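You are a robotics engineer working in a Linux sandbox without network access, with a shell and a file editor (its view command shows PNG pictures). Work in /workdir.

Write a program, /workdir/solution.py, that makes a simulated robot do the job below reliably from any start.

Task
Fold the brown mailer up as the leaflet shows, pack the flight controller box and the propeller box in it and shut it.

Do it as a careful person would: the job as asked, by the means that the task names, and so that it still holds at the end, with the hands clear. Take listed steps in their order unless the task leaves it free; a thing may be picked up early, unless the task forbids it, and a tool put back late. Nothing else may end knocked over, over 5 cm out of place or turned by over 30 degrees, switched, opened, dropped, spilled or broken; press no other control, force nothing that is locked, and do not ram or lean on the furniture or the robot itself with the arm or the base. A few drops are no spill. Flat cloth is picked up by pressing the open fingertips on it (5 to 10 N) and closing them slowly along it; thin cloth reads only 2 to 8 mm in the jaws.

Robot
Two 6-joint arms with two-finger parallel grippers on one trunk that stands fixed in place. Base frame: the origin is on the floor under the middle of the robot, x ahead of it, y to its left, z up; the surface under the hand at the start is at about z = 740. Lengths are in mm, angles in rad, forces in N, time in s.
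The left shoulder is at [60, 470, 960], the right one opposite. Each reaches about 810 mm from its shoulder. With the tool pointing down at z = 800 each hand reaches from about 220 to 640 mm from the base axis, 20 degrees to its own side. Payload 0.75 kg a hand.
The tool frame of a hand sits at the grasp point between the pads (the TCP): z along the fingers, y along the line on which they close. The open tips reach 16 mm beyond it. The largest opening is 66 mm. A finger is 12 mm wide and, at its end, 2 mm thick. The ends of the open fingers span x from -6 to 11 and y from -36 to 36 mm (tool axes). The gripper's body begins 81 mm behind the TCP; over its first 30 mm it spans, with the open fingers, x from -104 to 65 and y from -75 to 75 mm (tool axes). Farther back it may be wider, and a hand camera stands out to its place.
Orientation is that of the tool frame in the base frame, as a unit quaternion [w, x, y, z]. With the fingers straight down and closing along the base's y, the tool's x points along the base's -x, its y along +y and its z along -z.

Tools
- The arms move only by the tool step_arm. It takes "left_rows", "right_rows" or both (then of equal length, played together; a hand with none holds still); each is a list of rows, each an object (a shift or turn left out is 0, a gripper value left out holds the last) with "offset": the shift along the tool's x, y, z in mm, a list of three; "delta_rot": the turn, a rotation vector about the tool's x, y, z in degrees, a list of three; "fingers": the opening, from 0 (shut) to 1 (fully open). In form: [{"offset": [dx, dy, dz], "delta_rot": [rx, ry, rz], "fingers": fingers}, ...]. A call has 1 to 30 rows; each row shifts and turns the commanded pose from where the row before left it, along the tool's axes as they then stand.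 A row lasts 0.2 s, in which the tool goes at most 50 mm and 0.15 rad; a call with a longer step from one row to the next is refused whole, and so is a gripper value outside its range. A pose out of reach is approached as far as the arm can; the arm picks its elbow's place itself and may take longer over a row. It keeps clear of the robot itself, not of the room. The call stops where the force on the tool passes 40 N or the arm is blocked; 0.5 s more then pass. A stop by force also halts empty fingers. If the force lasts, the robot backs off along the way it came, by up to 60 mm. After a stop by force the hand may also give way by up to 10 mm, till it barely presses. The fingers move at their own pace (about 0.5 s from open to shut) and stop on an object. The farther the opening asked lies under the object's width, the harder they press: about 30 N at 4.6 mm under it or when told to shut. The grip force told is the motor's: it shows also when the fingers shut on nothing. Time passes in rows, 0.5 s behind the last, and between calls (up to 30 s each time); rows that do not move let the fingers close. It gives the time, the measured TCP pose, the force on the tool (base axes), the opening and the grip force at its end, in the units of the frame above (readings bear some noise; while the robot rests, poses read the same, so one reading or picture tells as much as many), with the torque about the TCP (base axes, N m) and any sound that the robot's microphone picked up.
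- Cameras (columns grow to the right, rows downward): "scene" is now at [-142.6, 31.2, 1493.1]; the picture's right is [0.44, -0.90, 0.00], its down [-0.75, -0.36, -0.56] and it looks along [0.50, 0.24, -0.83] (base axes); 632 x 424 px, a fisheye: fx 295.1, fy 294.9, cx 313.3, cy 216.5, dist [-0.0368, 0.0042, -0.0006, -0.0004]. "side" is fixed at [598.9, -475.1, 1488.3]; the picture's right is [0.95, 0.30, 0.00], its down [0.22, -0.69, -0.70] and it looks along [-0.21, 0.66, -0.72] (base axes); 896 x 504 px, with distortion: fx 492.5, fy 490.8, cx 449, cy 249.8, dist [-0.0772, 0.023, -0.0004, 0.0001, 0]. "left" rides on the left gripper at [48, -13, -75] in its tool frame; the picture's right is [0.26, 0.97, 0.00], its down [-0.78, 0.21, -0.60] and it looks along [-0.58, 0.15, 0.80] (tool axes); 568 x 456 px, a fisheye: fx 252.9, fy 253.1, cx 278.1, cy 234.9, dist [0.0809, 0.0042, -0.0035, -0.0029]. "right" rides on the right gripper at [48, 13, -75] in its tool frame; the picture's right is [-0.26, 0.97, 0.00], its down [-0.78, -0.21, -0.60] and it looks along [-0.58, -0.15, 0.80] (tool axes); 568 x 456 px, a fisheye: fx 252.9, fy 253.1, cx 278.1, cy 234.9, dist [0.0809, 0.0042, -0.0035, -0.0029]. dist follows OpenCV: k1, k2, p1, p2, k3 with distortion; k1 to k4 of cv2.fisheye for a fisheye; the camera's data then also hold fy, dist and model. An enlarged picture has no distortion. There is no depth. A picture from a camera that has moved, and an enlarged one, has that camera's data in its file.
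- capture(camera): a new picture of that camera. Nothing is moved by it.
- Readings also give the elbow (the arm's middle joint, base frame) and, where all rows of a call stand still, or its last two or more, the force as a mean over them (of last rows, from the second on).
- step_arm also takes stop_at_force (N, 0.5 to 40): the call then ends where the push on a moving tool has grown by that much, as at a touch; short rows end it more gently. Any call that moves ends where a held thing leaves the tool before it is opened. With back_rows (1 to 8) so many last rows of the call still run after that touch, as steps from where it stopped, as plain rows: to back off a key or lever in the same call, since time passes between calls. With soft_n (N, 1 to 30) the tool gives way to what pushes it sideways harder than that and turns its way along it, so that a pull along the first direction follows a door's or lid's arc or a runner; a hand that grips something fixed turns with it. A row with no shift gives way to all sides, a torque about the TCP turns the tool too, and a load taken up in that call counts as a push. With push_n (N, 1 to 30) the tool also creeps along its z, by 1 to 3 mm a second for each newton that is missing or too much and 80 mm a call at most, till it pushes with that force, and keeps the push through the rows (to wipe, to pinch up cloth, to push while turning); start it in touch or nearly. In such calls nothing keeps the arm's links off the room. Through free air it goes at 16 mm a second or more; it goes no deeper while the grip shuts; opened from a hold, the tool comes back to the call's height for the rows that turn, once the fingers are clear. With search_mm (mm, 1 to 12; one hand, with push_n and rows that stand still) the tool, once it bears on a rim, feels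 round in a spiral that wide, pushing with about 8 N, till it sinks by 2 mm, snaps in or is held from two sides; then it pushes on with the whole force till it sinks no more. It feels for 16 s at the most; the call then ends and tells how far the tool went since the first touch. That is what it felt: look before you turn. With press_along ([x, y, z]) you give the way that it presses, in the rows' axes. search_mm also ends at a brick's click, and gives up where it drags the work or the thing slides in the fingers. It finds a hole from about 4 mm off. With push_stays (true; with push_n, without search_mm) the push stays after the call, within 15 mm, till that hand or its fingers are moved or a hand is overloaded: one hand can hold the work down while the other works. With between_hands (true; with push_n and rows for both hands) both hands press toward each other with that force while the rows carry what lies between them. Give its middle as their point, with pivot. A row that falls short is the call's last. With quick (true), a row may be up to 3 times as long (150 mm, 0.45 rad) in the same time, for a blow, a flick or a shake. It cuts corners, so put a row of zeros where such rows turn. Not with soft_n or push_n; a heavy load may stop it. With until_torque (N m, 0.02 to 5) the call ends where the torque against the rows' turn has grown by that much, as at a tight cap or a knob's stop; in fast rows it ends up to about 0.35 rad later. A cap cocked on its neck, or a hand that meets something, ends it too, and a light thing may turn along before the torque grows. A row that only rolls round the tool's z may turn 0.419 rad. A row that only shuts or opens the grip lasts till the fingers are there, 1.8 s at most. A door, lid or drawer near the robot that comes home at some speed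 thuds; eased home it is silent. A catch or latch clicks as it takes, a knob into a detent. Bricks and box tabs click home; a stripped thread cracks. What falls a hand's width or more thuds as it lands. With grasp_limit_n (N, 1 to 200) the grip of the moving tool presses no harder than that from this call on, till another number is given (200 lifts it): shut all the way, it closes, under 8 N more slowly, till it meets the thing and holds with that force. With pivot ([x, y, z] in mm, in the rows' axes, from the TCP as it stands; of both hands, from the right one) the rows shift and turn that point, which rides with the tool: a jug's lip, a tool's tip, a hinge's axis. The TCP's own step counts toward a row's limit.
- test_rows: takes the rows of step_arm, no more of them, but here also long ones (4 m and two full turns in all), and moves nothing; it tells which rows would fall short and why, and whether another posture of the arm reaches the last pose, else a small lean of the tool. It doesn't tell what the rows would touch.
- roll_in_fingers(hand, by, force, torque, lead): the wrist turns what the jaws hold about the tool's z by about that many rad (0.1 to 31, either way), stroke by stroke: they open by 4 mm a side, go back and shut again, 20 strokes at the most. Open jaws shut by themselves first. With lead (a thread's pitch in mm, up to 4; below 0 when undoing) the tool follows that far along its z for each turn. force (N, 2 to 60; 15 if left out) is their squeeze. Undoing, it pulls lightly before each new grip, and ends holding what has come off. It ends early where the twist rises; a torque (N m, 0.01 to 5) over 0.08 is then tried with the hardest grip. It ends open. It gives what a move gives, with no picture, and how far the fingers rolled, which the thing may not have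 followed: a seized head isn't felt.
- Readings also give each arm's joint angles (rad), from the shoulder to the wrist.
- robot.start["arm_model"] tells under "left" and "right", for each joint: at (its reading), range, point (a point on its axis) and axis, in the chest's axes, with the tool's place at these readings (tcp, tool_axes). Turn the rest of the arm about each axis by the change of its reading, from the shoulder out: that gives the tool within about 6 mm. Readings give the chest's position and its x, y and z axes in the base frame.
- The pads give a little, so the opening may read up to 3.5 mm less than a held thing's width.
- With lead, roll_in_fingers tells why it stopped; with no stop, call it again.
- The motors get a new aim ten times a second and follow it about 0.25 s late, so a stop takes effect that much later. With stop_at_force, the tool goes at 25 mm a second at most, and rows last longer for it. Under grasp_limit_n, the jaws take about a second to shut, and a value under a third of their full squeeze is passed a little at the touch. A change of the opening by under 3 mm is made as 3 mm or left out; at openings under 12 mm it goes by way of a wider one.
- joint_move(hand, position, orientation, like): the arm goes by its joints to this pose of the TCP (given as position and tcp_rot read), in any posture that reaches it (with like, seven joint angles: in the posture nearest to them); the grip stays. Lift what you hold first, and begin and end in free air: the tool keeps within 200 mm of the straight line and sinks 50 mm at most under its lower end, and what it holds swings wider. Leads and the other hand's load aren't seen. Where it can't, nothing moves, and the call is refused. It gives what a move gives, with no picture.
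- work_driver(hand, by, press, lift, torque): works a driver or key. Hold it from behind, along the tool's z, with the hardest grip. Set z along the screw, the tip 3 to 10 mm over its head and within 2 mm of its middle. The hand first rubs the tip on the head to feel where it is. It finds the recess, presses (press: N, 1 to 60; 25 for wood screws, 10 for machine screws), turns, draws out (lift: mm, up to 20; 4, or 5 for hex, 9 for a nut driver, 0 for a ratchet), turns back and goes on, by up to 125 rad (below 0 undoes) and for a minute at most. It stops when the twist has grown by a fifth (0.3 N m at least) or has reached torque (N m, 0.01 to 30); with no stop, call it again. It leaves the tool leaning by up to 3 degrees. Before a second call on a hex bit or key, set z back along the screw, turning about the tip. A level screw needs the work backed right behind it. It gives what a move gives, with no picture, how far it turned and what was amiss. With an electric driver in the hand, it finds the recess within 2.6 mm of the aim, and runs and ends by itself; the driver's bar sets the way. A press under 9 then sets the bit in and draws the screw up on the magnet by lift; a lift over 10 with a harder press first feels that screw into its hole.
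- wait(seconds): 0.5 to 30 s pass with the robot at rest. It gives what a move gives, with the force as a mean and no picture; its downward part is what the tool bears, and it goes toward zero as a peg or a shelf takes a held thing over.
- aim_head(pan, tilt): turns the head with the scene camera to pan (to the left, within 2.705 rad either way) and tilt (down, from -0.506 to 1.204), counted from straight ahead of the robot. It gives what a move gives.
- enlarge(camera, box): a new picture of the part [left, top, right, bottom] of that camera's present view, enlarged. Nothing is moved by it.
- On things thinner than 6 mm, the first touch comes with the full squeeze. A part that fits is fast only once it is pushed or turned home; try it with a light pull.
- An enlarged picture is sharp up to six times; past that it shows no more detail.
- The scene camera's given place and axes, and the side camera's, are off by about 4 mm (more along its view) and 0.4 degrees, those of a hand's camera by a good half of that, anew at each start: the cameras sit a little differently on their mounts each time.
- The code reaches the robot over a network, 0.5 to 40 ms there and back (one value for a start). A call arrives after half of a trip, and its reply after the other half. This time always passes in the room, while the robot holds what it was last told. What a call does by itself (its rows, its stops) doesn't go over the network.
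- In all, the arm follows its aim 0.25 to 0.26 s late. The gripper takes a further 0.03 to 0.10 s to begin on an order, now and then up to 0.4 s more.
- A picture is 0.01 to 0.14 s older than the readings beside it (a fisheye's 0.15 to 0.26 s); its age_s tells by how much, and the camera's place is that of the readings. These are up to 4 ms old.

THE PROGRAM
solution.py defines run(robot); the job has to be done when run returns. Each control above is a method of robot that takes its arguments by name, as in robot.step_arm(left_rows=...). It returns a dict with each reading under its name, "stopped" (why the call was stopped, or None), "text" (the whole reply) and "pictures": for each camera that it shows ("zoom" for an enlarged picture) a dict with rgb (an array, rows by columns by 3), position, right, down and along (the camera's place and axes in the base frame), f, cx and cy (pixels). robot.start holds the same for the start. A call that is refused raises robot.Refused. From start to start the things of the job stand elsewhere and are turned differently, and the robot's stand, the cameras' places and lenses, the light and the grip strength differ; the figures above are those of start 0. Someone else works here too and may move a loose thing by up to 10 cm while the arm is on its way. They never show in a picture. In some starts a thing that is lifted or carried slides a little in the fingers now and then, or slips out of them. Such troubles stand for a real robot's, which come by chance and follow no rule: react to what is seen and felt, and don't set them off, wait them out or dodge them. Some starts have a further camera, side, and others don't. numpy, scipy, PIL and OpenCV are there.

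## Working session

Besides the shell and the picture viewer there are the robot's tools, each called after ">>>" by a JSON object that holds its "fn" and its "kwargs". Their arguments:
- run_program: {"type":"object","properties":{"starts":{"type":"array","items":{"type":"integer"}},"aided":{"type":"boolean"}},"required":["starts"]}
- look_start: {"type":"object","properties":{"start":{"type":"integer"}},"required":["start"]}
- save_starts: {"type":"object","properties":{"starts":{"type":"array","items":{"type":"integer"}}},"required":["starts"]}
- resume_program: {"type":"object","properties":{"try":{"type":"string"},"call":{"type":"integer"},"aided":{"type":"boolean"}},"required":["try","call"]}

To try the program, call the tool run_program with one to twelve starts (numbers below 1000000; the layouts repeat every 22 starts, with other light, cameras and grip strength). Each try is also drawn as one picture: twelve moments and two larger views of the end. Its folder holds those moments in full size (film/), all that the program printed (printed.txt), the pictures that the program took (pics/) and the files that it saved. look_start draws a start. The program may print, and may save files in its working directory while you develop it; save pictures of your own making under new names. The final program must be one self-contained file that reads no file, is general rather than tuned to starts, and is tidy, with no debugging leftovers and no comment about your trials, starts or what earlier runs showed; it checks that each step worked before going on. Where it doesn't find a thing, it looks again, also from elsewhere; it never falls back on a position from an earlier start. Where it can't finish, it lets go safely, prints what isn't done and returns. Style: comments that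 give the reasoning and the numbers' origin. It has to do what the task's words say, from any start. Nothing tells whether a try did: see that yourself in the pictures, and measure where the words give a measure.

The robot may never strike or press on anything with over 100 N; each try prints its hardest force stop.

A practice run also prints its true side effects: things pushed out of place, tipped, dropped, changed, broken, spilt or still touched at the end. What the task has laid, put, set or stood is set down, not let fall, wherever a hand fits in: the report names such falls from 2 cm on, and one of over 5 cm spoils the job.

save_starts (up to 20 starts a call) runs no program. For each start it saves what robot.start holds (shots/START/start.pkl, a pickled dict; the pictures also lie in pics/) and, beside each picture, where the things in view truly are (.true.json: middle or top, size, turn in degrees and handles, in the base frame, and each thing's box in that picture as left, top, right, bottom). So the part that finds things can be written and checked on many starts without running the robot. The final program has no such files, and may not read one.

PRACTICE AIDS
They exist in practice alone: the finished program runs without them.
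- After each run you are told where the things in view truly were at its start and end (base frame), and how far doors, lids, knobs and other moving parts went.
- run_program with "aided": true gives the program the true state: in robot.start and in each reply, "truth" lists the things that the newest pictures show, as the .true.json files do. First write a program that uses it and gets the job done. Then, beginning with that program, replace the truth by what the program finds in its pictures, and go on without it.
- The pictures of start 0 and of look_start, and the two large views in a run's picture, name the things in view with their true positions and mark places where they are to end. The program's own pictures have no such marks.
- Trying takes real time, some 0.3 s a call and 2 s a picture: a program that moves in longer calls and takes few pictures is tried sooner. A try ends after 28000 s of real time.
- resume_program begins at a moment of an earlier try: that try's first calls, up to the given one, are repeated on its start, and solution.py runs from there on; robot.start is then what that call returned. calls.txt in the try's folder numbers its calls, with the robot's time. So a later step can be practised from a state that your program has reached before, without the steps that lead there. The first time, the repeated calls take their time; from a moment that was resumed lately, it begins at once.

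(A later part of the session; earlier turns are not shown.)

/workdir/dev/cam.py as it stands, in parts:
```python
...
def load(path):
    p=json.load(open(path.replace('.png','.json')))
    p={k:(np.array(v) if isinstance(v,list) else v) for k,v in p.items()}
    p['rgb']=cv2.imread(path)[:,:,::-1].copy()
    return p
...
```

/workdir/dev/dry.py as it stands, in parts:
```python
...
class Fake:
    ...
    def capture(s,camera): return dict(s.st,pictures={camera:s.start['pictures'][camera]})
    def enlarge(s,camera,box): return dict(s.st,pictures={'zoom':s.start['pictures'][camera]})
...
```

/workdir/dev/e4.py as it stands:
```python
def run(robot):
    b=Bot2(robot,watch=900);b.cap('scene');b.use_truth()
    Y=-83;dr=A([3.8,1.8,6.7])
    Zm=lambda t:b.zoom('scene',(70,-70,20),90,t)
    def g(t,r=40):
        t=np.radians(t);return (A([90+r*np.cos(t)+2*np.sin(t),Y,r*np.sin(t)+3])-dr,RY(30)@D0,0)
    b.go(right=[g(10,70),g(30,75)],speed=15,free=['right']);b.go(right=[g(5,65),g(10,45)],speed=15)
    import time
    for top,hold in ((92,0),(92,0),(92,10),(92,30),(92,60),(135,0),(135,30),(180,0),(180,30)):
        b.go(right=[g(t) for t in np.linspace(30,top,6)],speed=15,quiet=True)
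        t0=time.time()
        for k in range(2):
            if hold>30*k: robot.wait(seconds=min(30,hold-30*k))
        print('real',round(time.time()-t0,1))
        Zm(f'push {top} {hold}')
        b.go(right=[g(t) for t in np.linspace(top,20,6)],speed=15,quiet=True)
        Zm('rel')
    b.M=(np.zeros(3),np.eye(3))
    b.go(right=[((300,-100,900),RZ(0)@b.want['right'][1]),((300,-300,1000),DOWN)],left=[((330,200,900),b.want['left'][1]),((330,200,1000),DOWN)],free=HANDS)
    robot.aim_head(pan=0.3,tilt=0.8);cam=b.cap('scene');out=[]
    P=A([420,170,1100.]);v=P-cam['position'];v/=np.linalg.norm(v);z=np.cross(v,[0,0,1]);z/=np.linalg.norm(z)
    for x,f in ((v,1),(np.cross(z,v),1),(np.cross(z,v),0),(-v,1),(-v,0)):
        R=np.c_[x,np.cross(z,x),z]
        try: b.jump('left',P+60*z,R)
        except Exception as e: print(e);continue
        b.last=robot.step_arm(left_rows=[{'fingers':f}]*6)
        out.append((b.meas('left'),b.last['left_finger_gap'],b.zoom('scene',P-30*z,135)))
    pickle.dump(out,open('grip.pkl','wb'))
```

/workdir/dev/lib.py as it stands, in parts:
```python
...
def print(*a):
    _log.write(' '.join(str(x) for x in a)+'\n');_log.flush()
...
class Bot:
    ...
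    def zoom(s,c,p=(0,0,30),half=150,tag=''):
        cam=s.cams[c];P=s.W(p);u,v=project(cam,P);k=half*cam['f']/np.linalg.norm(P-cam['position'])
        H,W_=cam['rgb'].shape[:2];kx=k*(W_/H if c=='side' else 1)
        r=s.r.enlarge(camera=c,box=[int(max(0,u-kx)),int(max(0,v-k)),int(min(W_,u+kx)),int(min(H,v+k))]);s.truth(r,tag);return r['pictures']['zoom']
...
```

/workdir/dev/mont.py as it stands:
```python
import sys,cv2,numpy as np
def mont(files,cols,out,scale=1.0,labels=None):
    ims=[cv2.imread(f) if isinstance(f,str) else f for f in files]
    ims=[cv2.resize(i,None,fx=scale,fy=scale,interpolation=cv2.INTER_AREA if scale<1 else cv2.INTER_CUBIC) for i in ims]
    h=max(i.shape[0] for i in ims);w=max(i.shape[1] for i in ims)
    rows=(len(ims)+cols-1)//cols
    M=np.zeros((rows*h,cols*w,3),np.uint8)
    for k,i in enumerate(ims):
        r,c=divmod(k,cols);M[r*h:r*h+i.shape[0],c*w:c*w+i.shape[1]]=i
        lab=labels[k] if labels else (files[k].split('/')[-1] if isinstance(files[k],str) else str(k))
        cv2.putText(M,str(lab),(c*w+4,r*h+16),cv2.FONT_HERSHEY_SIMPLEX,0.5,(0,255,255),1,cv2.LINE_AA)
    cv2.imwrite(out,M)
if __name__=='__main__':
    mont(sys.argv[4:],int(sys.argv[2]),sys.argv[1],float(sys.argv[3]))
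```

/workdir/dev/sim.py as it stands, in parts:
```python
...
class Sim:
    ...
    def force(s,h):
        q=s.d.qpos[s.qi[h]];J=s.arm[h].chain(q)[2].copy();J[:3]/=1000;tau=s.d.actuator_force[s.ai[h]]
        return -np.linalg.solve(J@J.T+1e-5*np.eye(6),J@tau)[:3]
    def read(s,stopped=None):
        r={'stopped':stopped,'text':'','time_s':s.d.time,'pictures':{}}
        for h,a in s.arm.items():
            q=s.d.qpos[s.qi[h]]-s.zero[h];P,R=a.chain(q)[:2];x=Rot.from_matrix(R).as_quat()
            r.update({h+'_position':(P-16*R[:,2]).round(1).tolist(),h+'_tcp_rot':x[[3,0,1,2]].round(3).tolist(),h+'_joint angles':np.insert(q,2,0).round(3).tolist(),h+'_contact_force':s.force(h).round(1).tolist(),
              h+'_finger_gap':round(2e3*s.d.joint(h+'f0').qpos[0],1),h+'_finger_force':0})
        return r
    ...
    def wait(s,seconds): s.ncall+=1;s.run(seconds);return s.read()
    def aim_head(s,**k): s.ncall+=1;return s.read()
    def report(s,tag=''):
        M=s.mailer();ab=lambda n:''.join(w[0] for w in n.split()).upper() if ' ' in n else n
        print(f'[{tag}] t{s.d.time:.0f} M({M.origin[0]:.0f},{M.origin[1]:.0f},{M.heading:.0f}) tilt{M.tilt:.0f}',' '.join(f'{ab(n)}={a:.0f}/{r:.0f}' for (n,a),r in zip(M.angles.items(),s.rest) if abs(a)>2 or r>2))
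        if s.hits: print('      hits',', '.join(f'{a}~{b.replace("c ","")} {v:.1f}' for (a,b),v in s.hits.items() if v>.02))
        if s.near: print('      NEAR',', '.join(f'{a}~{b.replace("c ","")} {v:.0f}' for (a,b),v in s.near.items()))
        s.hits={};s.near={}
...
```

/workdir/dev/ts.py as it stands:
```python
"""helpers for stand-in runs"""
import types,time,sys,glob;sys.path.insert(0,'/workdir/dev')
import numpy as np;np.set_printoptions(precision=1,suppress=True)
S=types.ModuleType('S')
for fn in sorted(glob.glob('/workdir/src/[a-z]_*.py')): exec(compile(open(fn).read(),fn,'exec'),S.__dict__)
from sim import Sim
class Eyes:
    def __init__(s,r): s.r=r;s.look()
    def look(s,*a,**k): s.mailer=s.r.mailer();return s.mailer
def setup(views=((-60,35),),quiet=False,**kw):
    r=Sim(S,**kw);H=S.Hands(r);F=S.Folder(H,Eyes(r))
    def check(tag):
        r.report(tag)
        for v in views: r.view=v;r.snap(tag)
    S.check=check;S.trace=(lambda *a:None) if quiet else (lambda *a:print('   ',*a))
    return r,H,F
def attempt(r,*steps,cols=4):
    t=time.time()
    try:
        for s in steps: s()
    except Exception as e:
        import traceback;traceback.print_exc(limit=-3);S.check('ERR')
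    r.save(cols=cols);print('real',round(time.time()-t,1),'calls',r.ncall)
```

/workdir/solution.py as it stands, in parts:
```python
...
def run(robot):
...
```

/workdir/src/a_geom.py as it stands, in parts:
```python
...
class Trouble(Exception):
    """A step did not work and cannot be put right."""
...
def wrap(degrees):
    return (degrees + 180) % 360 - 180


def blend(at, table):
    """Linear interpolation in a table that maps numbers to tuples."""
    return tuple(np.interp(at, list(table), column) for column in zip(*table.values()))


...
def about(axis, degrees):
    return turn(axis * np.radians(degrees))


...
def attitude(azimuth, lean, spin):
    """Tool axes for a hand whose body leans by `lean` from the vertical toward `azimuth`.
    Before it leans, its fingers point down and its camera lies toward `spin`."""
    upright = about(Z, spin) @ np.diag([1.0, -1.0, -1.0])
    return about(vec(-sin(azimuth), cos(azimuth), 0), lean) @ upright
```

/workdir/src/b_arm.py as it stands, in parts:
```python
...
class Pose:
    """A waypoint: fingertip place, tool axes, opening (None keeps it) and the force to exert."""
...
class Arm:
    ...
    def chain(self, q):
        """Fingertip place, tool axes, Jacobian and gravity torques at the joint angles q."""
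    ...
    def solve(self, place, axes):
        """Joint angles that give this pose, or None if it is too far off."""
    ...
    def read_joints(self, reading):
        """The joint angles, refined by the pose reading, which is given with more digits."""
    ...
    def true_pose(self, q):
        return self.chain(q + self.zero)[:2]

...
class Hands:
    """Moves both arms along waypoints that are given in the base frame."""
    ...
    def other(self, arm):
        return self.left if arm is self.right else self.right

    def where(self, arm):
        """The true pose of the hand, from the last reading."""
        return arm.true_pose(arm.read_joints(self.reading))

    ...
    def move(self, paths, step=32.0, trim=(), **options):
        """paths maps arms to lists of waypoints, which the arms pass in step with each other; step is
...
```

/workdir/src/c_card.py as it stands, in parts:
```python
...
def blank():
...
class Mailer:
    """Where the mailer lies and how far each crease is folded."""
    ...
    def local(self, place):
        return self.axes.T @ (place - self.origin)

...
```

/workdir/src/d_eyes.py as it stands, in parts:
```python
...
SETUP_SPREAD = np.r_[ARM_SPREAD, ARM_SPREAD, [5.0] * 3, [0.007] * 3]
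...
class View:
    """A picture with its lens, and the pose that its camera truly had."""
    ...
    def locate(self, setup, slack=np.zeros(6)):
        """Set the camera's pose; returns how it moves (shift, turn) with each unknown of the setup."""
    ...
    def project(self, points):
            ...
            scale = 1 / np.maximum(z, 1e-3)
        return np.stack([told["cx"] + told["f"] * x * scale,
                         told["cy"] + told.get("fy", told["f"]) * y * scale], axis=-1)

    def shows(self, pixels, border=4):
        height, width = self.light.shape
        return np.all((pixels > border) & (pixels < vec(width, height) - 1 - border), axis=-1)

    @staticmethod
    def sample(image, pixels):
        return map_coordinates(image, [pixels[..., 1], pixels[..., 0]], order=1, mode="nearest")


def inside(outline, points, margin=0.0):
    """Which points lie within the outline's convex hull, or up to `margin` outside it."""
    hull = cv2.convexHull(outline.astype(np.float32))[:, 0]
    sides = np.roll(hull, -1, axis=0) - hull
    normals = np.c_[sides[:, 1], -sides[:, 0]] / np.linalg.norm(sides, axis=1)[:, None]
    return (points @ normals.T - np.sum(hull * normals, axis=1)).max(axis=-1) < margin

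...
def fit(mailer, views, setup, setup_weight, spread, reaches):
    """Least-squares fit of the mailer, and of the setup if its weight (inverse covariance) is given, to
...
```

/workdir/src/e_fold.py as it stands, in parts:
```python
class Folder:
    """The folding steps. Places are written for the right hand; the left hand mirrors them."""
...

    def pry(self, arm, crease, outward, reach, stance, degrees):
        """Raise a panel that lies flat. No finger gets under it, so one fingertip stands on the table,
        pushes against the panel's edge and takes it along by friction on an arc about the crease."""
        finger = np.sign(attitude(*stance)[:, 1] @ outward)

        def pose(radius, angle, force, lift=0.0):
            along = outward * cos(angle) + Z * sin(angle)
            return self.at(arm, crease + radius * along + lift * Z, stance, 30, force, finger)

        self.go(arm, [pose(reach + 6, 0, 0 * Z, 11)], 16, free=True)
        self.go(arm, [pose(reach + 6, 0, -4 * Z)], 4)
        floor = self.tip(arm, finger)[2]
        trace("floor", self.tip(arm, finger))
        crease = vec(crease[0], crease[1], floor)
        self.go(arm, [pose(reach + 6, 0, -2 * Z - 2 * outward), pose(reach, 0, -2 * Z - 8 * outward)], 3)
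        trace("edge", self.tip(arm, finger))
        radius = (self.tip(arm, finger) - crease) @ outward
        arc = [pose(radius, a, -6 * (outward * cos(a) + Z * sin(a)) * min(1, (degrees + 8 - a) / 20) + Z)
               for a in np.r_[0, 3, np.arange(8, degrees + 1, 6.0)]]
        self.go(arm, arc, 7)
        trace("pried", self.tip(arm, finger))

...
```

```bash
cd /workdir; python3 - <<'E'
import re
s=open('src/d_eyes.py').read()
s=s.replace('''    @staticmethod
    def sample(image, pixels):
        return map_coordinates(image, [pixels[..., 1], pixels[..., 0]], order=1, mode="nearest")
''','''    @staticmethod
    def sample(image, pixels):
        return map_coordinates(image, [pixels[..., 1], pixels[..., 0]], order=1, mode="nearest")

    def from_above(self, corner, size, step):
        """The colours on a level plane as a map, rows along x and columns along y, from `corner` on."""
        cells = np.indices((int(size[0] / step), int(size[1] / step), 1))[..., 0]
        pixels = self.project(corner + step * np.moveaxis(cells, 0, -1))
        colours = np.dstack([self.sample(self.rgb[..., k], pixels) for k in range(3)])
        return colours * self.shows(pixels, 0)[..., None]
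''')
s+='''

def spot_blank(view):
    """A first guess at the flat blank: where its silhouette best covers what is card-coloured."""
    corner, step, half = vec(-150, -450, TABLE + CARD), 4.0, 80
    colours = view.from_above(corner, (1100, 1250), step)
    seen = colours.mean(axis=2) > 45
    warmth = (colours[..., 0] - colours[..., 2]) / (colours.sum(axis=2) + 30)
    # The light may have any cast, so the table's and the card's colour are taken from the work area.
    area = np.s_[95:190, 60:250]
    grey, orange = np.percentile(warmth[area][seen[area]], [25, 93])
    card = (np.clip(2 * (warmth - grey) / (orange - grey) - 1, -1, 1) * seen).astype(np.float32)
    best = (-np.inf, None)
    for heading in range(-180, 180, 3):
        shape = np.zeros((2 * half + 1, 2 * half + 1), np.uint8)
        for panel in PANELS.values():
            cells = panel.outline @ about(Z, heading)[:2, :2].T / step + half
            cv2.fillPoly(shape, [np.round(cells[:, ::-1]).astype(np.int32)], 1)
        pattern = 2.0 * shape - cv2.dilate(shape, np.ones((13, 13)))
        score = cv2.matchTemplate(card, pattern.astype(np.float32), cv2.TM_CCORR)
        if score.max() > best[0]:
            cell = np.array(np.unravel_index(score.argmax(), score.shape))
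            best = score.max(), Mailer(*(corner[:2] + step * (cell + half)), heading)
    return best[1]


class Eyes:
    """Takes pictures and keeps the calibration and the estimate of the mailer up to date."""

    def __init__(self, hands):
        self.hands, self.robot = hands, hands.robot
        self.setup, self.weight = np.zeros(30), np.diag(SETUP_SPREAD ** -2.0)
        self.mailer = None
        # The head stays turned this way, so that its camera's error stays the same.
        self.robot.aim_head(pan=0.2, tilt=0.95)
        hands.wait(1)
        self.wide = View(self.robot.capture(camera="scene")["pictures"]["scene"])

    def head_view(self, place, half):
        """An enlarged picture that reaches `half` mm to each side of a place."""
        self.wide.locate(self.setup)
        middle = self.wide.project(place)
        reach = half * self.wide.picture["f"] / np.linalg.norm(place - self.wide.place)
        size = self.wide.light.shape[::-1]
        box = np.r_[np.clip(middle - reach, 0, size), np.clip(middle + reach, 0, size)]
        view = View(self.robot.enlarge(camera="scene", box=[int(k) for k in box])["pictures"]["zoom"])
        view.locate(self.setup)
        return view

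    def hand_view(self, arm):
        view = View(self.robot.capture(camera=arm.name)["pictures"][arm.name], arm, self.hands.reading)
        view.locate(self.setup)
        return view

    def find_blank(self):
        """Look for the flat blank all over the work area. Returns whether its outline was seen."""
        view = self.head_view(vec(400, 150, TABLE), 370)
        self.mailer, _, _, share = fit(spot_blank(view), [view], self.setup, self.weight,
                                       np.r_[20, 20, 5, np.full(len(CREASES), 0.01)], (12, 8, 5, 3, 2))
        return share > 0.35

    def calibrate(self, views):
        """Learn the setup from views of the flat blank. Returns whether they agreed with each other."""
        mailer, setup, weight, share = fit(self.mailer, views, self.setup, self.weight,
                                           np.r_[8, 8, 2, np.full(len(CREASES), 0.01)],
                                           (25, 16, 10, 6, 4, 2.5, 2))
        trace("calibrate", share, mailer.origin, mailer.heading, setup[:6] * 1e3, setup[12:18] * 1e3)
        if share > 0.55:
            self.mailer, self.setup, self.weight = mailer, setup, weight
            self.hands.left.zero, self.hands.right.zero = setup[:6], setup[12:18]
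        return share > 0.55
'''
open('src/d_eyes.py','w').write(s)
E
cat > dev/v2.py <<'E'
from ts import *
from ts import S
import pickle,json
for n in range(22):
    st=pickle.load(open(f'/workdir/shots/{n}/start.pkl','rb'));v=S.View(st['pictures']['scene']);v.locate(np.zeros(30))
    T=[x for x in json.load(open(f'/workdir/shots/{n}/pics/000_scene.true.json'))['things'] if x['name']=='brown mailer']
    t=time.time();m=S.spot_blank(v);t=time.time()-t
    m2,_,_,sh=S.fit(m,[v],np.zeros(30),np.diag(S.SETUP_SPREAD**-2.),np.r_[20,20,5,[.01]*16],(12,8,5,3,2))
    print(n,round(t,2),m.origin[:2],m.heading,m2.origin[:2],round(m2.heading,1),round(sh,2),T and (T[0]['centre'][:2],T[0]['yaw']))
E
cd dev; python3 v2.py; python3 -c "
import cv2,glob
print(cv2.imread(glob.glob('/workdir/runs/020_start3/pics/*zoom.png')[0]).shape)"
```

```text
0 0.35 [338.  66.] -87 [329.4  62.6] -87.9 0.8 ([330.0, 68.0], -88.0)
1 0.37 [414.  98.] -27 [410.2  93.5] -27.4 0.88 ([406.0, 91.0], -28.0)
2 0.36 [370. 190.] -93 [371.8 187.9] -94.2 0.82 ([376.0, 186.0], -94.0)
3 0.34 [382. 134.] -87 [389.  133.1] -87.4 0.83 ([392.0, 135.0], -87.0)
4 0.34 [366. 186.] -63 [363.3 180.7] -63.7 0.8 ([362.0, 172.0], -64.0)
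5 0.34 [370. 218.] -66 [361.4 214.7] -66.9 0.82 ([362.0, 214.0], -67.0)
6 0.35 [370. 110.] -114 [370.8 103.1] -114.0 0.82 ([368.0, 106.0], -114.0)
7 0.35 [338. 154.] -93 [343.  151.8] -92.3 0.84 ([339.0, 153.0], -92.0)
8 0.35 [354. 138.] -78 [358.7 140.4] -79.0 0.86 ([355.0, 134.0], -79.0)
9 0.35 [382. 178.] -45 [381.6 178.3] -45.8 0.88 ([384.0, 177.0], -46.0)
10 0.47 [338. 102.] -93 [336.3 102.6] -94.1 0.61 ([332.0, 104.0], -94.0)
11 0.46 [370. 134.] -120 [366.7 128.9] -120.2 0.84 ([361.0, 127.0], -120.0)
12 0.47 [402. 178.] -132 [394.3 177.6] -132.1 0.89 ([391.0, 174.0], -132.0)
13 0.47 [346. 110.] -111 [351.1 108.2] -110.9 0.85 ([352.0, 108.0], -111.0)
14 0.47 [342. 154.] -63 [333.5 151. ] -61.6 0.84 ([329.0, 149.0], -62.0)
15 0.47 [374. 158.] -72 [375.1 158. ] -71.1 0.83 ([373.0, 161.0], -71.0)
16 0.45 [362.  74.] -60 [368.1  73.8] -61.2 0.86 ([372.0, 79.0], -61.0)
17 0.44 [354. 106.] -111 [356.7 104.9] -111.9 0.81 ([360.0, 110.0], -112.0)
18 0.45 [406. 150.] -45 [402.2 142.1] -44.4 0.86 ([399.0, 131.0], -45.0)
19 0.45 [330. 118.] -120 [324.2 116.8] -121.3 0.84 ([328.0, 109.0], -121.0)
20 0.45 [418. 250.] -168 [420.  253.5] -167.3 0.78 ([407.0, 248.0], -168.0)
21 0.45 [342. 134.] -84 [348.1 132.3] -83.4 0.8 ([344.0, 130.0], -83.0)
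(632, 632, 3)
```

```bash
cd /workdir; git init -q 2>/dev/null; printf 'runs\nshots\npics\nview\nstart0\n__pycache__\n*.pkl\nstate\n' > .gitignore
cat > src/e_work.py <<'E'


# ---------------------------------------------------------------------------------------------
# Working on the mailer. Places are given in its frame and written for the right hand; the left
# hand mirrors them. A stance is (azimuth, lean, spin) as in attitude().
# ---------------------------------------------------------------------------------------------
# Both hands reach all of the blank here, and it stays on the table and clear of the battery packs.
HOME = Mailer(372, 90, -90)
AWAY = (400, -50, 240), (-30, 10, -90)      # where a hand waits, out of the head camera's view
# Poses from which the hand cameras see the blank with all joints of the wrist turned differently.
SURVEY = (((150, 0, 120), (-30, 5, 0)), ((110, -10, 65), (-20, 35, 85)), ((130, 60, 90), (10, 30, 40)),
          ((120, 20, 75), (-70, 25, -90)), ((110, 40, 70), (15, 48, -100)), ((110, 90, 80), (-35, 25, -150)))


class Worker:
    def __init__(self, hands, eyes):
        self.hands, self.eyes = hands, eyes
        self.left, self.right = self.arms = hands.left, hands.right

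    @property
    def mailer(self):
        return self.eyes.mailer

    def at(self, arm, place, stance, gap=0.0, force=(0, 0, 0), finger=0, frame=None):
        """A waypoint. With finger = +1 or -1, place is that of the fingertip on that side of the tool's
        y axis, not of the middle between the two."""
        mirror = vec(arm.side, 1, 1)
        axes = attitude(*stance) if isinstance(stance, tuple) else stance
        place = np.array(place, float) - finger * axes[:, 1] * gap / 2
        axes = mirror[:, None] * axes * vec(1, arm.side, 1)
        return (frame or self.mailer).pose(place * mirror, axes, gap, np.array(force, float) * mirror)

    def tip(self, arm, finger=0):
        """Where the hand, or one fingertip, truly is, in the terms of at()."""
        place, axes = self.hands.where(arm)
        mirror = vec(arm.side, 1, 1)
        return self.mailer.local(place + finger * arm.side * axes[:, 1] * self.hands.gap(arm) / 2) * mirror

    def go(self, arm, path, step=32.0, free=False):
        return self.hands.move({arm: path}, step, trim=[arm] if free else [])

    def go_away(self, *arms):
        self.hands.move({arm: [self.at(arm, *AWAY, OPEN, frame=HOME)] for arm in arms}, trim=arms)

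    def survey(self):
        """Find the blank and calibrate both arms on it."""
        for _ in range(3):
            self.go_away(*self.arms)
            if not self.eyes.find_blank():
                continue
            views = [self.eyes.head_view(self.mailer.origin + self.mailer.axes @ vec(0, 70, 0), 250)]
            for place, stance in SURVEY:
                self.hands.move({arm: [self.at(arm, place, stance, OPEN, frame=HOME)] for arm in self.arms},
                                trim=self.arms)
                self.hands.wait(0.6)        # the arm settles, and a picture is up to 0.26 s old
                views += [self.eyes.hand_view(arm) for arm in self.arms]
            if self.eyes.calibrate(views):
                return
        raise Trouble("the flat mailer was not found")

    def align(self):
        """Slide the blank to HOME. Rubber grips card better than card grips the table, so the
        blank follows two fingertips that press on its base."""
        arm, press = self.left, 10
        for _ in range(6):
            self.eyes.look_at_blank()
            start = self.mailer
            shift, swing = HOME.origin - start.origin, wrap(HOME.heading - start.heading)
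            trace("align", shift, swing)
            if np.linalg.norm(shift) < 5 and abs(swing) < 1.5:
                return

            def pose(share, height, force=0 * Z):
                return Pose(start.origin + share * shift + height * Z,
                            attitude(0, 0, 160 + (share - 0.5) * swing), 50, force)

            drag = 0.45 * press * shift / (np.linalg.norm(shift) + 3)
            self.go(arm, [pose(0, 60), pose(0, CARD + 12)], free=True)
            self.go(arm, [pose(0, CARD, -press * Z)], 5)
            self.go(arm, [pose(0, CARD, drag - press * Z), pose(1, CARD, drag - press * Z),
                          pose(1, CARD, -press * Z), pose(1, CARD + 10), pose(1, 60)], 10)
        raise Trouble("the flat mailer does not slide into reach")

    def hold(self, arm, x, y, stance, newtons=20, brace=(0, 0, 0)):
        """Press the card down with shut fingers, which hover over the spot."""
        self.go(arm, [self.at(arm, (x, y, CARD + 12), stance)], 16, free=True)
        self.go(arm, [self.at(arm, (x, y, CARD + 1), stance, force=(0, 0, -8))], 5)
        touch = self.tip(arm)
        trace("hold", touch)
        if abs(touch[2] - CARD - 1) > 5:
            raise Trouble("the holding hand did not come down on the card")
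        self.go(arm, [self.at(arm, touch, stance, force=vec(0, 0, -newtons) + brace)])
E
python3 - <<'E'
s=open('/workdir/src/e_fold.py').read()
i=s.index('    def pry(')
open('/workdir/src/f_fold.py','w').write('\n\nclass Folder(Worker):\n    """The folding steps."""\n\n'+s[i:])
s=open('/workdir/src/d_eyes.py').read()
s+='''
    def look_at_blank(self):
        """See where the flat blank lies now; someone may have moved it."""
        view = self.head_view(self.mailer.origin + self.mailer.axes @ vec(0, 70, 0), 330)
        for guess in (spot_blank(view), self.mailer):
            mailer, _, _, share = fit(guess, [view], self.setup, None,
                                      np.r_[20, 20, 5, np.full(len(CREASES), 0.01)], (12, 8, 5, 3, 2))
            if share > 0.35:
                self.mailer = mailer
                return
        raise Trouble("the flat mailer is no longer seen")
'''
open('/workdir/src/d_eyes.py','w').write(s)
E
rm src/e_fold.py
cat > dev/h.py <<'E'

# ---- dev harness ----
import threading, os, pickle, time, traceback, builtins
np.set_printoptions(precision=1, suppress=True, linewidth=200)
def trace(*a):
    with open('log.txt','a') as f: builtins.print(*[round(float(x),2) if isinstance(x,(float,np.floating)) else x for x in a],file=f)
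SHORT={'front wall':'front','back wall':'back','outer wall':'outer','wall top':'top','inner wall':'inner','lid wing':'wing','tuck flap':'flap','lid flap':'flap'}
def ab(n): return ''.join(w[0] for w in n.split()).upper() if ' ' in n else n
class Proxy:
    def __init__(s,r,n): s.r=r;s.n=n;s.start=r.start;s.Refused=r.Refused;s.things=[];s.t=0
    def __getattr__(s,name):
        f=getattr(s.r,name)
        def call(**k):
            s.n+=1;r=f(**k);t=r.get('truth');s.t=r.get('time_s',s.t)
            if t and r.get('pictures'): s.things=t['things'] if isinstance(t,dict) else t
            if r.get('stopped'): trace('  STOP call',s.n,r['stopped'])
            if 'click' in r.get('text','') or 'thud' in r.get('text',''): trace('  SOUND call',s.n,[l for l in r['text'].split('\n') if 'click' in l or 'thud' in l])
            return r
        return call
    def truth(s):
        ang={};M=None;other={}
        for x in s.things:
            n=x['name']
            if n=='brown mailer': M=x
            elif 'now' in x and n.startswith('brown'):
                n=n[13:]
                for a,b in SHORT.items(): n=n.replace(a,b)
                ang[n]=x['now']
            elif n.endswith(' box'): other[n]=x
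        return M,ang,other
class Dev:
    def __init__(s,robot,watch,state=None):
        global check,D
        t=threading.Timer(watch,lambda:os._exit(3));t.daemon=True;t.start();D=s;s.k=0;s.t0=time.time()
        st=pickle.load(open(state,'rb')) if state else None
        s.r=Proxy(robot,st['n'] if st else 0);check=s.check;s.side='side' in robot.start.get('pictures',{}) or bool(st and st['side'])
        s.H=Hands.__new__(Hands)
        if st:
            s.H.robot,s.H.reading=s.r,st['reading']
            for h in('left','right'):
                a=Arm.__new__(Arm);a.__dict__.update(st[h]);setattr(s.H,h,a)
            s.E=Eyes.__new__(Eyes);s.E.__dict__.update(st['eyes']);s.E.hands,s.E.robot=s.H,s.r;s.E.mailer=Mailer(*st['mailer']);s.E.wide=View(st['wide'])
        else:
            s.H=Hands(s.r);s.E=Eyes(s.H)
        s.F=WORKER(s.H,s.E)
    def stage(s,name):
        m=s.E.mailer
        pickle.dump(dict(n=s.r.n,reading=s.H.reading,left=s.H.left.__dict__,right=s.H.right.__dict__,side=s.side,wide=s.E.wide.picture,mailer=(*m.origin[:2],m.heading,m.angles),
            eyes={k:v for k,v in s.E.__dict__.items() if k not in('hands','robot','mailer','wide')}),open(f'st_{name}.pkl','wb'))
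        trace(f'== stage {name} call {s.r.n} t{s.r.t:.0f} real {time.time()-s.t0:.0f}')
    def check(s,tag,half=190,z=40,side=False):
        v=s.E.head_view(s.E.mailer.origin+s.E.mailer.axes@vec(0,20,z),half);M,ang,other=s.r.truth();ims=[v.picture['rgb']]
        if side and s.side:
            if not hasattr(s,'sv'): s.sv=s.r.capture(camera='side')['pictures']['side']
            w=View(s.sv);w.locate(np.zeros(30));p=s.E.mailer.origin+z*Z;c=w.project(p);k=half*s.sv['f']/np.linalg.norm(p-w.place)
            ims.append(s.r.enlarge(camera='side',box=[int(x) for x in np.r_[np.clip(c-k,0,[896,504]),np.clip(c+k,0,[896,504])]])['pictures']['zoom']['rgb'])
            M2,a2,o2=s.r.truth();M=M or M2;ang=a2|ang;other=o2|other
        for im in ims:
            im=cv2.resize(np.ascontiguousarray(im[...,::-1]),(420,420),interpolation=cv2.INTER_AREA);cv2.putText(im,tag,(4,16),0,.55,(0,255,255),1,cv2.LINE_AA);cv2.imwrite(f'chk{s.k:03d}.png',im);s.k+=1
        pickle.dump(dict(pic=v.picture,setup=s.E.setup,M=M,ang=ang,other=other,tag=tag,reading={k:x for k,x in s.H.reading.items() if k!='truth'}),open(f'obs{s.r.n:04d}.pkl','wb'))
        s.ang=ang;s.M=M
        trace(f'[{tag}]',M and f"M{M['centre']} y{M['yaw']} t{M['tilt']}",' '.join(f'{ab(n)}={a:.0f}' for n,a in ang.items() if abs(a)>1.5),s.tips())
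    def tips(s):
        out=''
        for a in s.F.arms:
            p=s.F.tip(a);want=s.E.mailer.local(a.true_pose(a.q)[0])*vec(a.side,1,1)
            if p[0]<300: out+=f" | {a.name[0]} {p.round(0)} e{(p-want).round(0)} F{(s.E.mailer.axes.T@np.array(s.H.reading[a.name+'_contact_force'])*vec(a.side,1,1)).round(0)} g{s.H.gap(a):.0f}"
        return out.replace('.','').replace('  ',' ')
    def do(s,*steps):
        try:
            for f in steps:
                (getattr(s.F,f) if isinstance(f,str) else f)();s.stage(f if isinstance(f,str) else f.__name__)
        except Exception:
            trace(traceback.format_exc(limit=-4));s.check('ERR')
E
cat > dev/b.sh <<'E'
#!/bin/bash
# dev build: b.sh 'body of run'
cd /workdir; (cat src/[a-y]_*.py dev/h.py; echo; cat ${2:-/dev/null}; echo "WORKER = [c for c in list(globals().values()) if isinstance(c, type) and issubclass(c, Worker)][-1]"; echo "def run(robot):"; echo "    $1") > solution.py; python3 -m py_compile solution.py && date
E
cat > dev/r.sh <<'E'
#!/bin/bash
# r.sh run cols scale [first count] : montage of check pictures + log
cd /workdir/runs/$1*; f=$(ls chk*.png 2>/dev/null| tail -n +${4:-1} | head -${5:-99}); [ -n "$f" ] && python3 - $2 $3 $f <<'P'
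import sys;sys.path.insert(0,'/workdir/dev')
from mont import mont
mont(sys.argv[3:],int(sys.argv[1]),'/workdir/view/a.png',float(sys.argv[2]),labels=[' ']*99)
P
[ -z "$4" ] && cat log.txt; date
E
chmod +x dev/*.sh; sed -i 's/S.Folder(H,Eyes(r))/[c for c in S.__dict__.values() if isinstance(c,type) and issubclass(c,S.Worker)][-1](H,Eyes(r))/; s/\[a-z\]_/[a-y]_/; s/    def look(s,\*a,\*\*k): s.mailer=s.r.mailer();return s.mailer/&\n    look_at_blank=look/' dev/ts.py
cat > dev/t3.py <<'E'
from ts import *
from ts import S
r,H,F=setup(views=((-150,25),),pose=(407,248,-168))
def sv():
    F.go_away(*F.arms)
    for place,stance in S.SURVEY:
        H.move({arm:[F.at(arm,place,stance,66,frame=S.HOME)] for arm in F.arms},trim=F.arms);S.check('s')
attempt(r,sv,lambda:F.go_away(F.right),F.align,lambda:S.check('end'))
E
cd dev; python3 t3.py
```

```text
[s] t6 M(407,248,-168) tilt0 
[s] t16 M(407,248,-168) tilt0 
[s] t27 M(407,248,-168) tilt0 
[s] t33 M(407,248,-168) tilt0 
[s] t36 M(407,248,-168) tilt0 
[s] t39 M(407,248,-168) tilt0 
    align [ -35. -158.    0.] 77.99976268158593
    align [-19.9 -55.6   0. ] 59.42197254921629
    align [-18.6 -20.2   0. ] 53.553584358158304
    align [-19.   -2.8   0. ] 51.009072002405816
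    align [-18.9   2.4   0. ] 50.48314274646668
    align [-19.2   3.4   0. ] 50.42033303798178
[ERR] t93 M(391,86,-140) tilt0 
      hits left f~base 32.7, left f~back 22.4
real 15.8 calls 28Traceback (most recent call last):
  File "/workdir/dev/ts.py", line 21, in attempt
    for s in steps: s()
                    ~^^
  File "/workdir/src/e_work.py", line 82, in align
    raise Trouble("the flat mailer does not slide into reach")
S.Trouble: the flat mailer does not slide into reach
```

```bash
cd /workdir/dev; cat > t4.py <<'E'
from ts import *
from ts import S
np.set_printoptions(precision=2)
r,H,F=setup()
for arm,P in ((H.left,(407,248,743)),(H.left,(372,90,743)),(H.right,(372,20,743)),(H.right,(372,-80,743))):
  d=np.array(P)-arm.shoulder;psi=np.degrees(np.arctan2(d[1],d[0]));Rr=S.about(S.Z,psi)
  for lean in(-15,0,15,30,42):
    q=arm.solve(np.array(P,float),S.attitude(psi+180,lean,psi+180))
    if q is None: continue
    J=Rr.T@arm.chain(q)[2][:3];C=J@np.diag(1/S.STIFFNESS)@J.T/1000
    print(arm.name,P,lean,'q1 %.2f'%q[1],'Crr %.2f Ctt %.2f Czz %.2f Crz %.2f'%(C[0,0],C[1,1],C[2,2],C[0,2]))
E
python3 t4.py
```

```text
left (407, 248, 743) -15 q1 0.71 Crr 1.45 Ctt 3.87 Czz 0.70 Crz 0.55
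left (407, 248, 743) 0 q1 0.56 Crr 1.64 Ctt 3.45 Czz 0.74 Crz 0.76
left (407, 248, 743) 15 q1 0.47 Crr 1.70 Ctt 3.05 Czz 0.82 Crz 0.94
left (407, 248, 743) 30 q1 0.45 Crr 1.65 Ctt 2.94 Czz 0.91 Crz 1.04
left (407, 248, 743) 42 q1 0.50 Crr 1.51 Ctt 3.19 Czz 0.96 Crz 1.02
left (372, 90, 743) -15 q1 0.95 Crr 1.19 Ctt 5.29 Czz 1.01 Crz 0.62
left (372, 90, 743) 0 q1 0.76 Crr 1.43 Ctt 4.93 Czz 1.06 Crz 0.85
left (372, 90, 743) 15 q1 0.63 Crr 1.53 Ctt 4.45 Czz 1.15 Crz 1.05
left (372, 90, 743) 30 q1 0.58 Crr 1.51 Ctt 4.17 Czz 1.26 Crz 1.18
left (372, 90, 743) 42 q1 0.60 Crr 1.41 Ctt 4.26 Czz 1.34 Crz 1.19
right (372, 20, 743) 0 q1 1.09 Crr 1.08 Ctt 6.89 Czz 1.48 Crz 0.86
right (372, 20, 743) 15 q1 0.87 Crr 1.27 Ctt 6.38 Czz 1.59 Crz 1.12
right (372, 20, 743) 30 q1 0.77 Crr 1.31 Ctt 5.92 Czz 1.73 Crz 1.28
right (372, 20, 743) 42 q1 0.75 Crr 1.24 Ctt 5.82 Czz 1.82 Crz 1.32
right (372, -80, 743) -15 q1 0.98 Crr 1.16 Ctt 5.43 Czz 1.05 Crz 0.62
right (372, -80, 743) 0 q1 0.78 Crr 1.40 Ctt 5.08 Czz 1.09 Crz 0.86
right (372, -80, 743) 15 q1 0.65 Crr 1.51 Ctt 4.60 Czz 1.19 Crz 1.06
right (372, -80, 743) 30 q1 0.60 Crr 1.50 Ctt 4.31 Czz 1.30 Crz 1.19
right (372, -80, 743) 42 q1 0.61 Crr 1.40 Ctt 4.38 Czz 1.38 Crz 1.20
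```

```bash
cd /workdir/dev; cat > t3.py <<'E'
from ts import *
from ts import S
r,H,F=setup(views=((-150,25),),pose=(407,248,-168))
old=r.step_arm
def st(**k):
    x=old(**k);r.report('');print('     tip',H.left.true_pose(H.left.read_joints(x))[0],'want',H.left.true_pose(H.left.q)[0],'F',r.force('left'),x['left_finger_gap']);return x
F.go_away(*F.arms);r.step_arm=st
n=[0];lk=F.eyes.look
def look():
    n[0]+=1;lk()
    if n[0]>1: raise Exception
F.eyes.look_at_blank=look
attempt(r,F.align)
E
python3 t3.py 2>&1 | head -24
```

```text
Traceback (most recent call last):
  File "/workdir/dev/ts.py", line 21, in attempt
    for s in steps: s()
                    ~^^
  File "/workdir/src/e_work.py", line 66, in align
    self.eyes.look_at_blank()
    ~~~~~~~~~~~~~~~~~~~~~~~^^
  File "/workdir/dev/t3.py", line 11, in look
    if n[0]>1: raise Exception
               ^^^^^^^^^^^^^^^
Exception
    align [ -35. -158.    0.] 77.99999475561845
[] t6 M(407,248,-168) tilt0 
     tip [408.9 248.6 757. ] want [407.  248.  754.8] F [-1.7  1.7 10.1] 50.0
[] t7 M(407,248,-168) tilt0 
      hits left f~base 17.2
     tip [404.2 250.5 742.9] want [407.  248.  742.8] F [-7.2  5.3 24.8] 49.8
[] t12 M(384,148,-149) tilt0 
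      hits left f~base 33.5, left f~back 26.3
     tip [374.1  92.1 800. ] want [372.  90. 800.] F [ 2.3 -2.5 -8.1] 50.0
[ERR] t12 M(384,148,-149) tilt0 
real 1.8 calls 4
```

```bash
cd /workdir; python3 - <<'E'
s=open('src/e_work.py').read()
a=s.index('            def pose(share, height');b=s.index('        raise Trouble("the flat mailer does not slide')
s=s[:a]+'''            def pose(share, height):
                return Pose(start.origin + share * shift + height * Z,
                            attitude(0, 0, 160 + (share - 0.5) * swing), 50)

            self.go(arm, [pose(0, 60), pose(0, CARD + 10)], free=True)
            self.hands.move({arm: [pose(0, CARD + 10)] * 6}, push_n=press)
            trace("down", self.tip(arm, 1), self.tip(arm, -1), self.hands.reading["text"][-400:])
            self.hands.move({arm: [pose(1, CARD + 10)] * 4}, 12, push_n=press)
            trace("slid", self.tip(arm, 1), self.tip(arm, -1), self.hands.where(arm)[0], self.hands.reading["left_contact_force"])
            self.go(arm, [pose(1, 70)], 12, free=True)
'''+s[b:]
s=s.replace('self.left, 10','self.left, 3')
open('src/e_work.py','w').write(s)
E
cat > /tmp/x.py <<'E'
def back1():
    self=D.F;arm, holder = self.left, self.right
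    steady, upright = (-75, 35, 30), (0, 20, -90)
    self.hands.move({holder: [self.at(holder, (70, -25, 130), steady), self.at(holder, (40, -20, 40), steady)],
                     arm: [self.at(arm, (150, 85, 130), upright, 30), self.at(arm, (140, 85, 40), upright, 30)]})
    self.hold(holder, 40, -20, steady)
    self.pry(arm, vec(EAR_X, 85, 0), X, EAR_END - EAR_X, upright, 38)
    check("pried")
    def under(angle, x=72, lift=0):
        stance = blend(angle, {0: (0, 60, -90), 25: (3, 71, -68), 60: (9, 77, -28), 100: (33, 63, 28), 130: (55, 49, 50), 165: (60, 47, 51)})
        back = blend(angle, {0: (-4.5,), 45: (0,), 90: (2,), 165: (2,)})[0]
        place = vec(x, WALL_Y, lift) + about(X, angle) @ vec(0, 44, -back)
        return self.at(arm, place, stance, OPEN, finger=-1)
    self.go(arm, [self.at(arm, (152, 90, 36), upright, 30, finger=-1), under(0, 158, 11)], 20, free=True)
    check("ear");D.stage('ear')
    self.go(arm, [under(0, 152), under(0, 100), under(0)], 10)
    check("under");trace(self.tip(arm,-1))
    for a0,a1 in ((10,30),(40,60),(70,90),(100,120)):
        self.go(arm, [under(a) for a in range(a0, a1+1, 10)], 8)
        check(str(a1));trace(self.tip(arm,-1))
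    self.go(arm, [under(a) for a in range(110, 39, -10)], 8)
    check("rest")
E
dev/b.sh "Dev(robot,900).do('survey',lambda:D.F.go_away(D.F.right),'align',lambda:check('aligned',260),back1)" /tmp/x.py
```

```text
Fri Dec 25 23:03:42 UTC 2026
```

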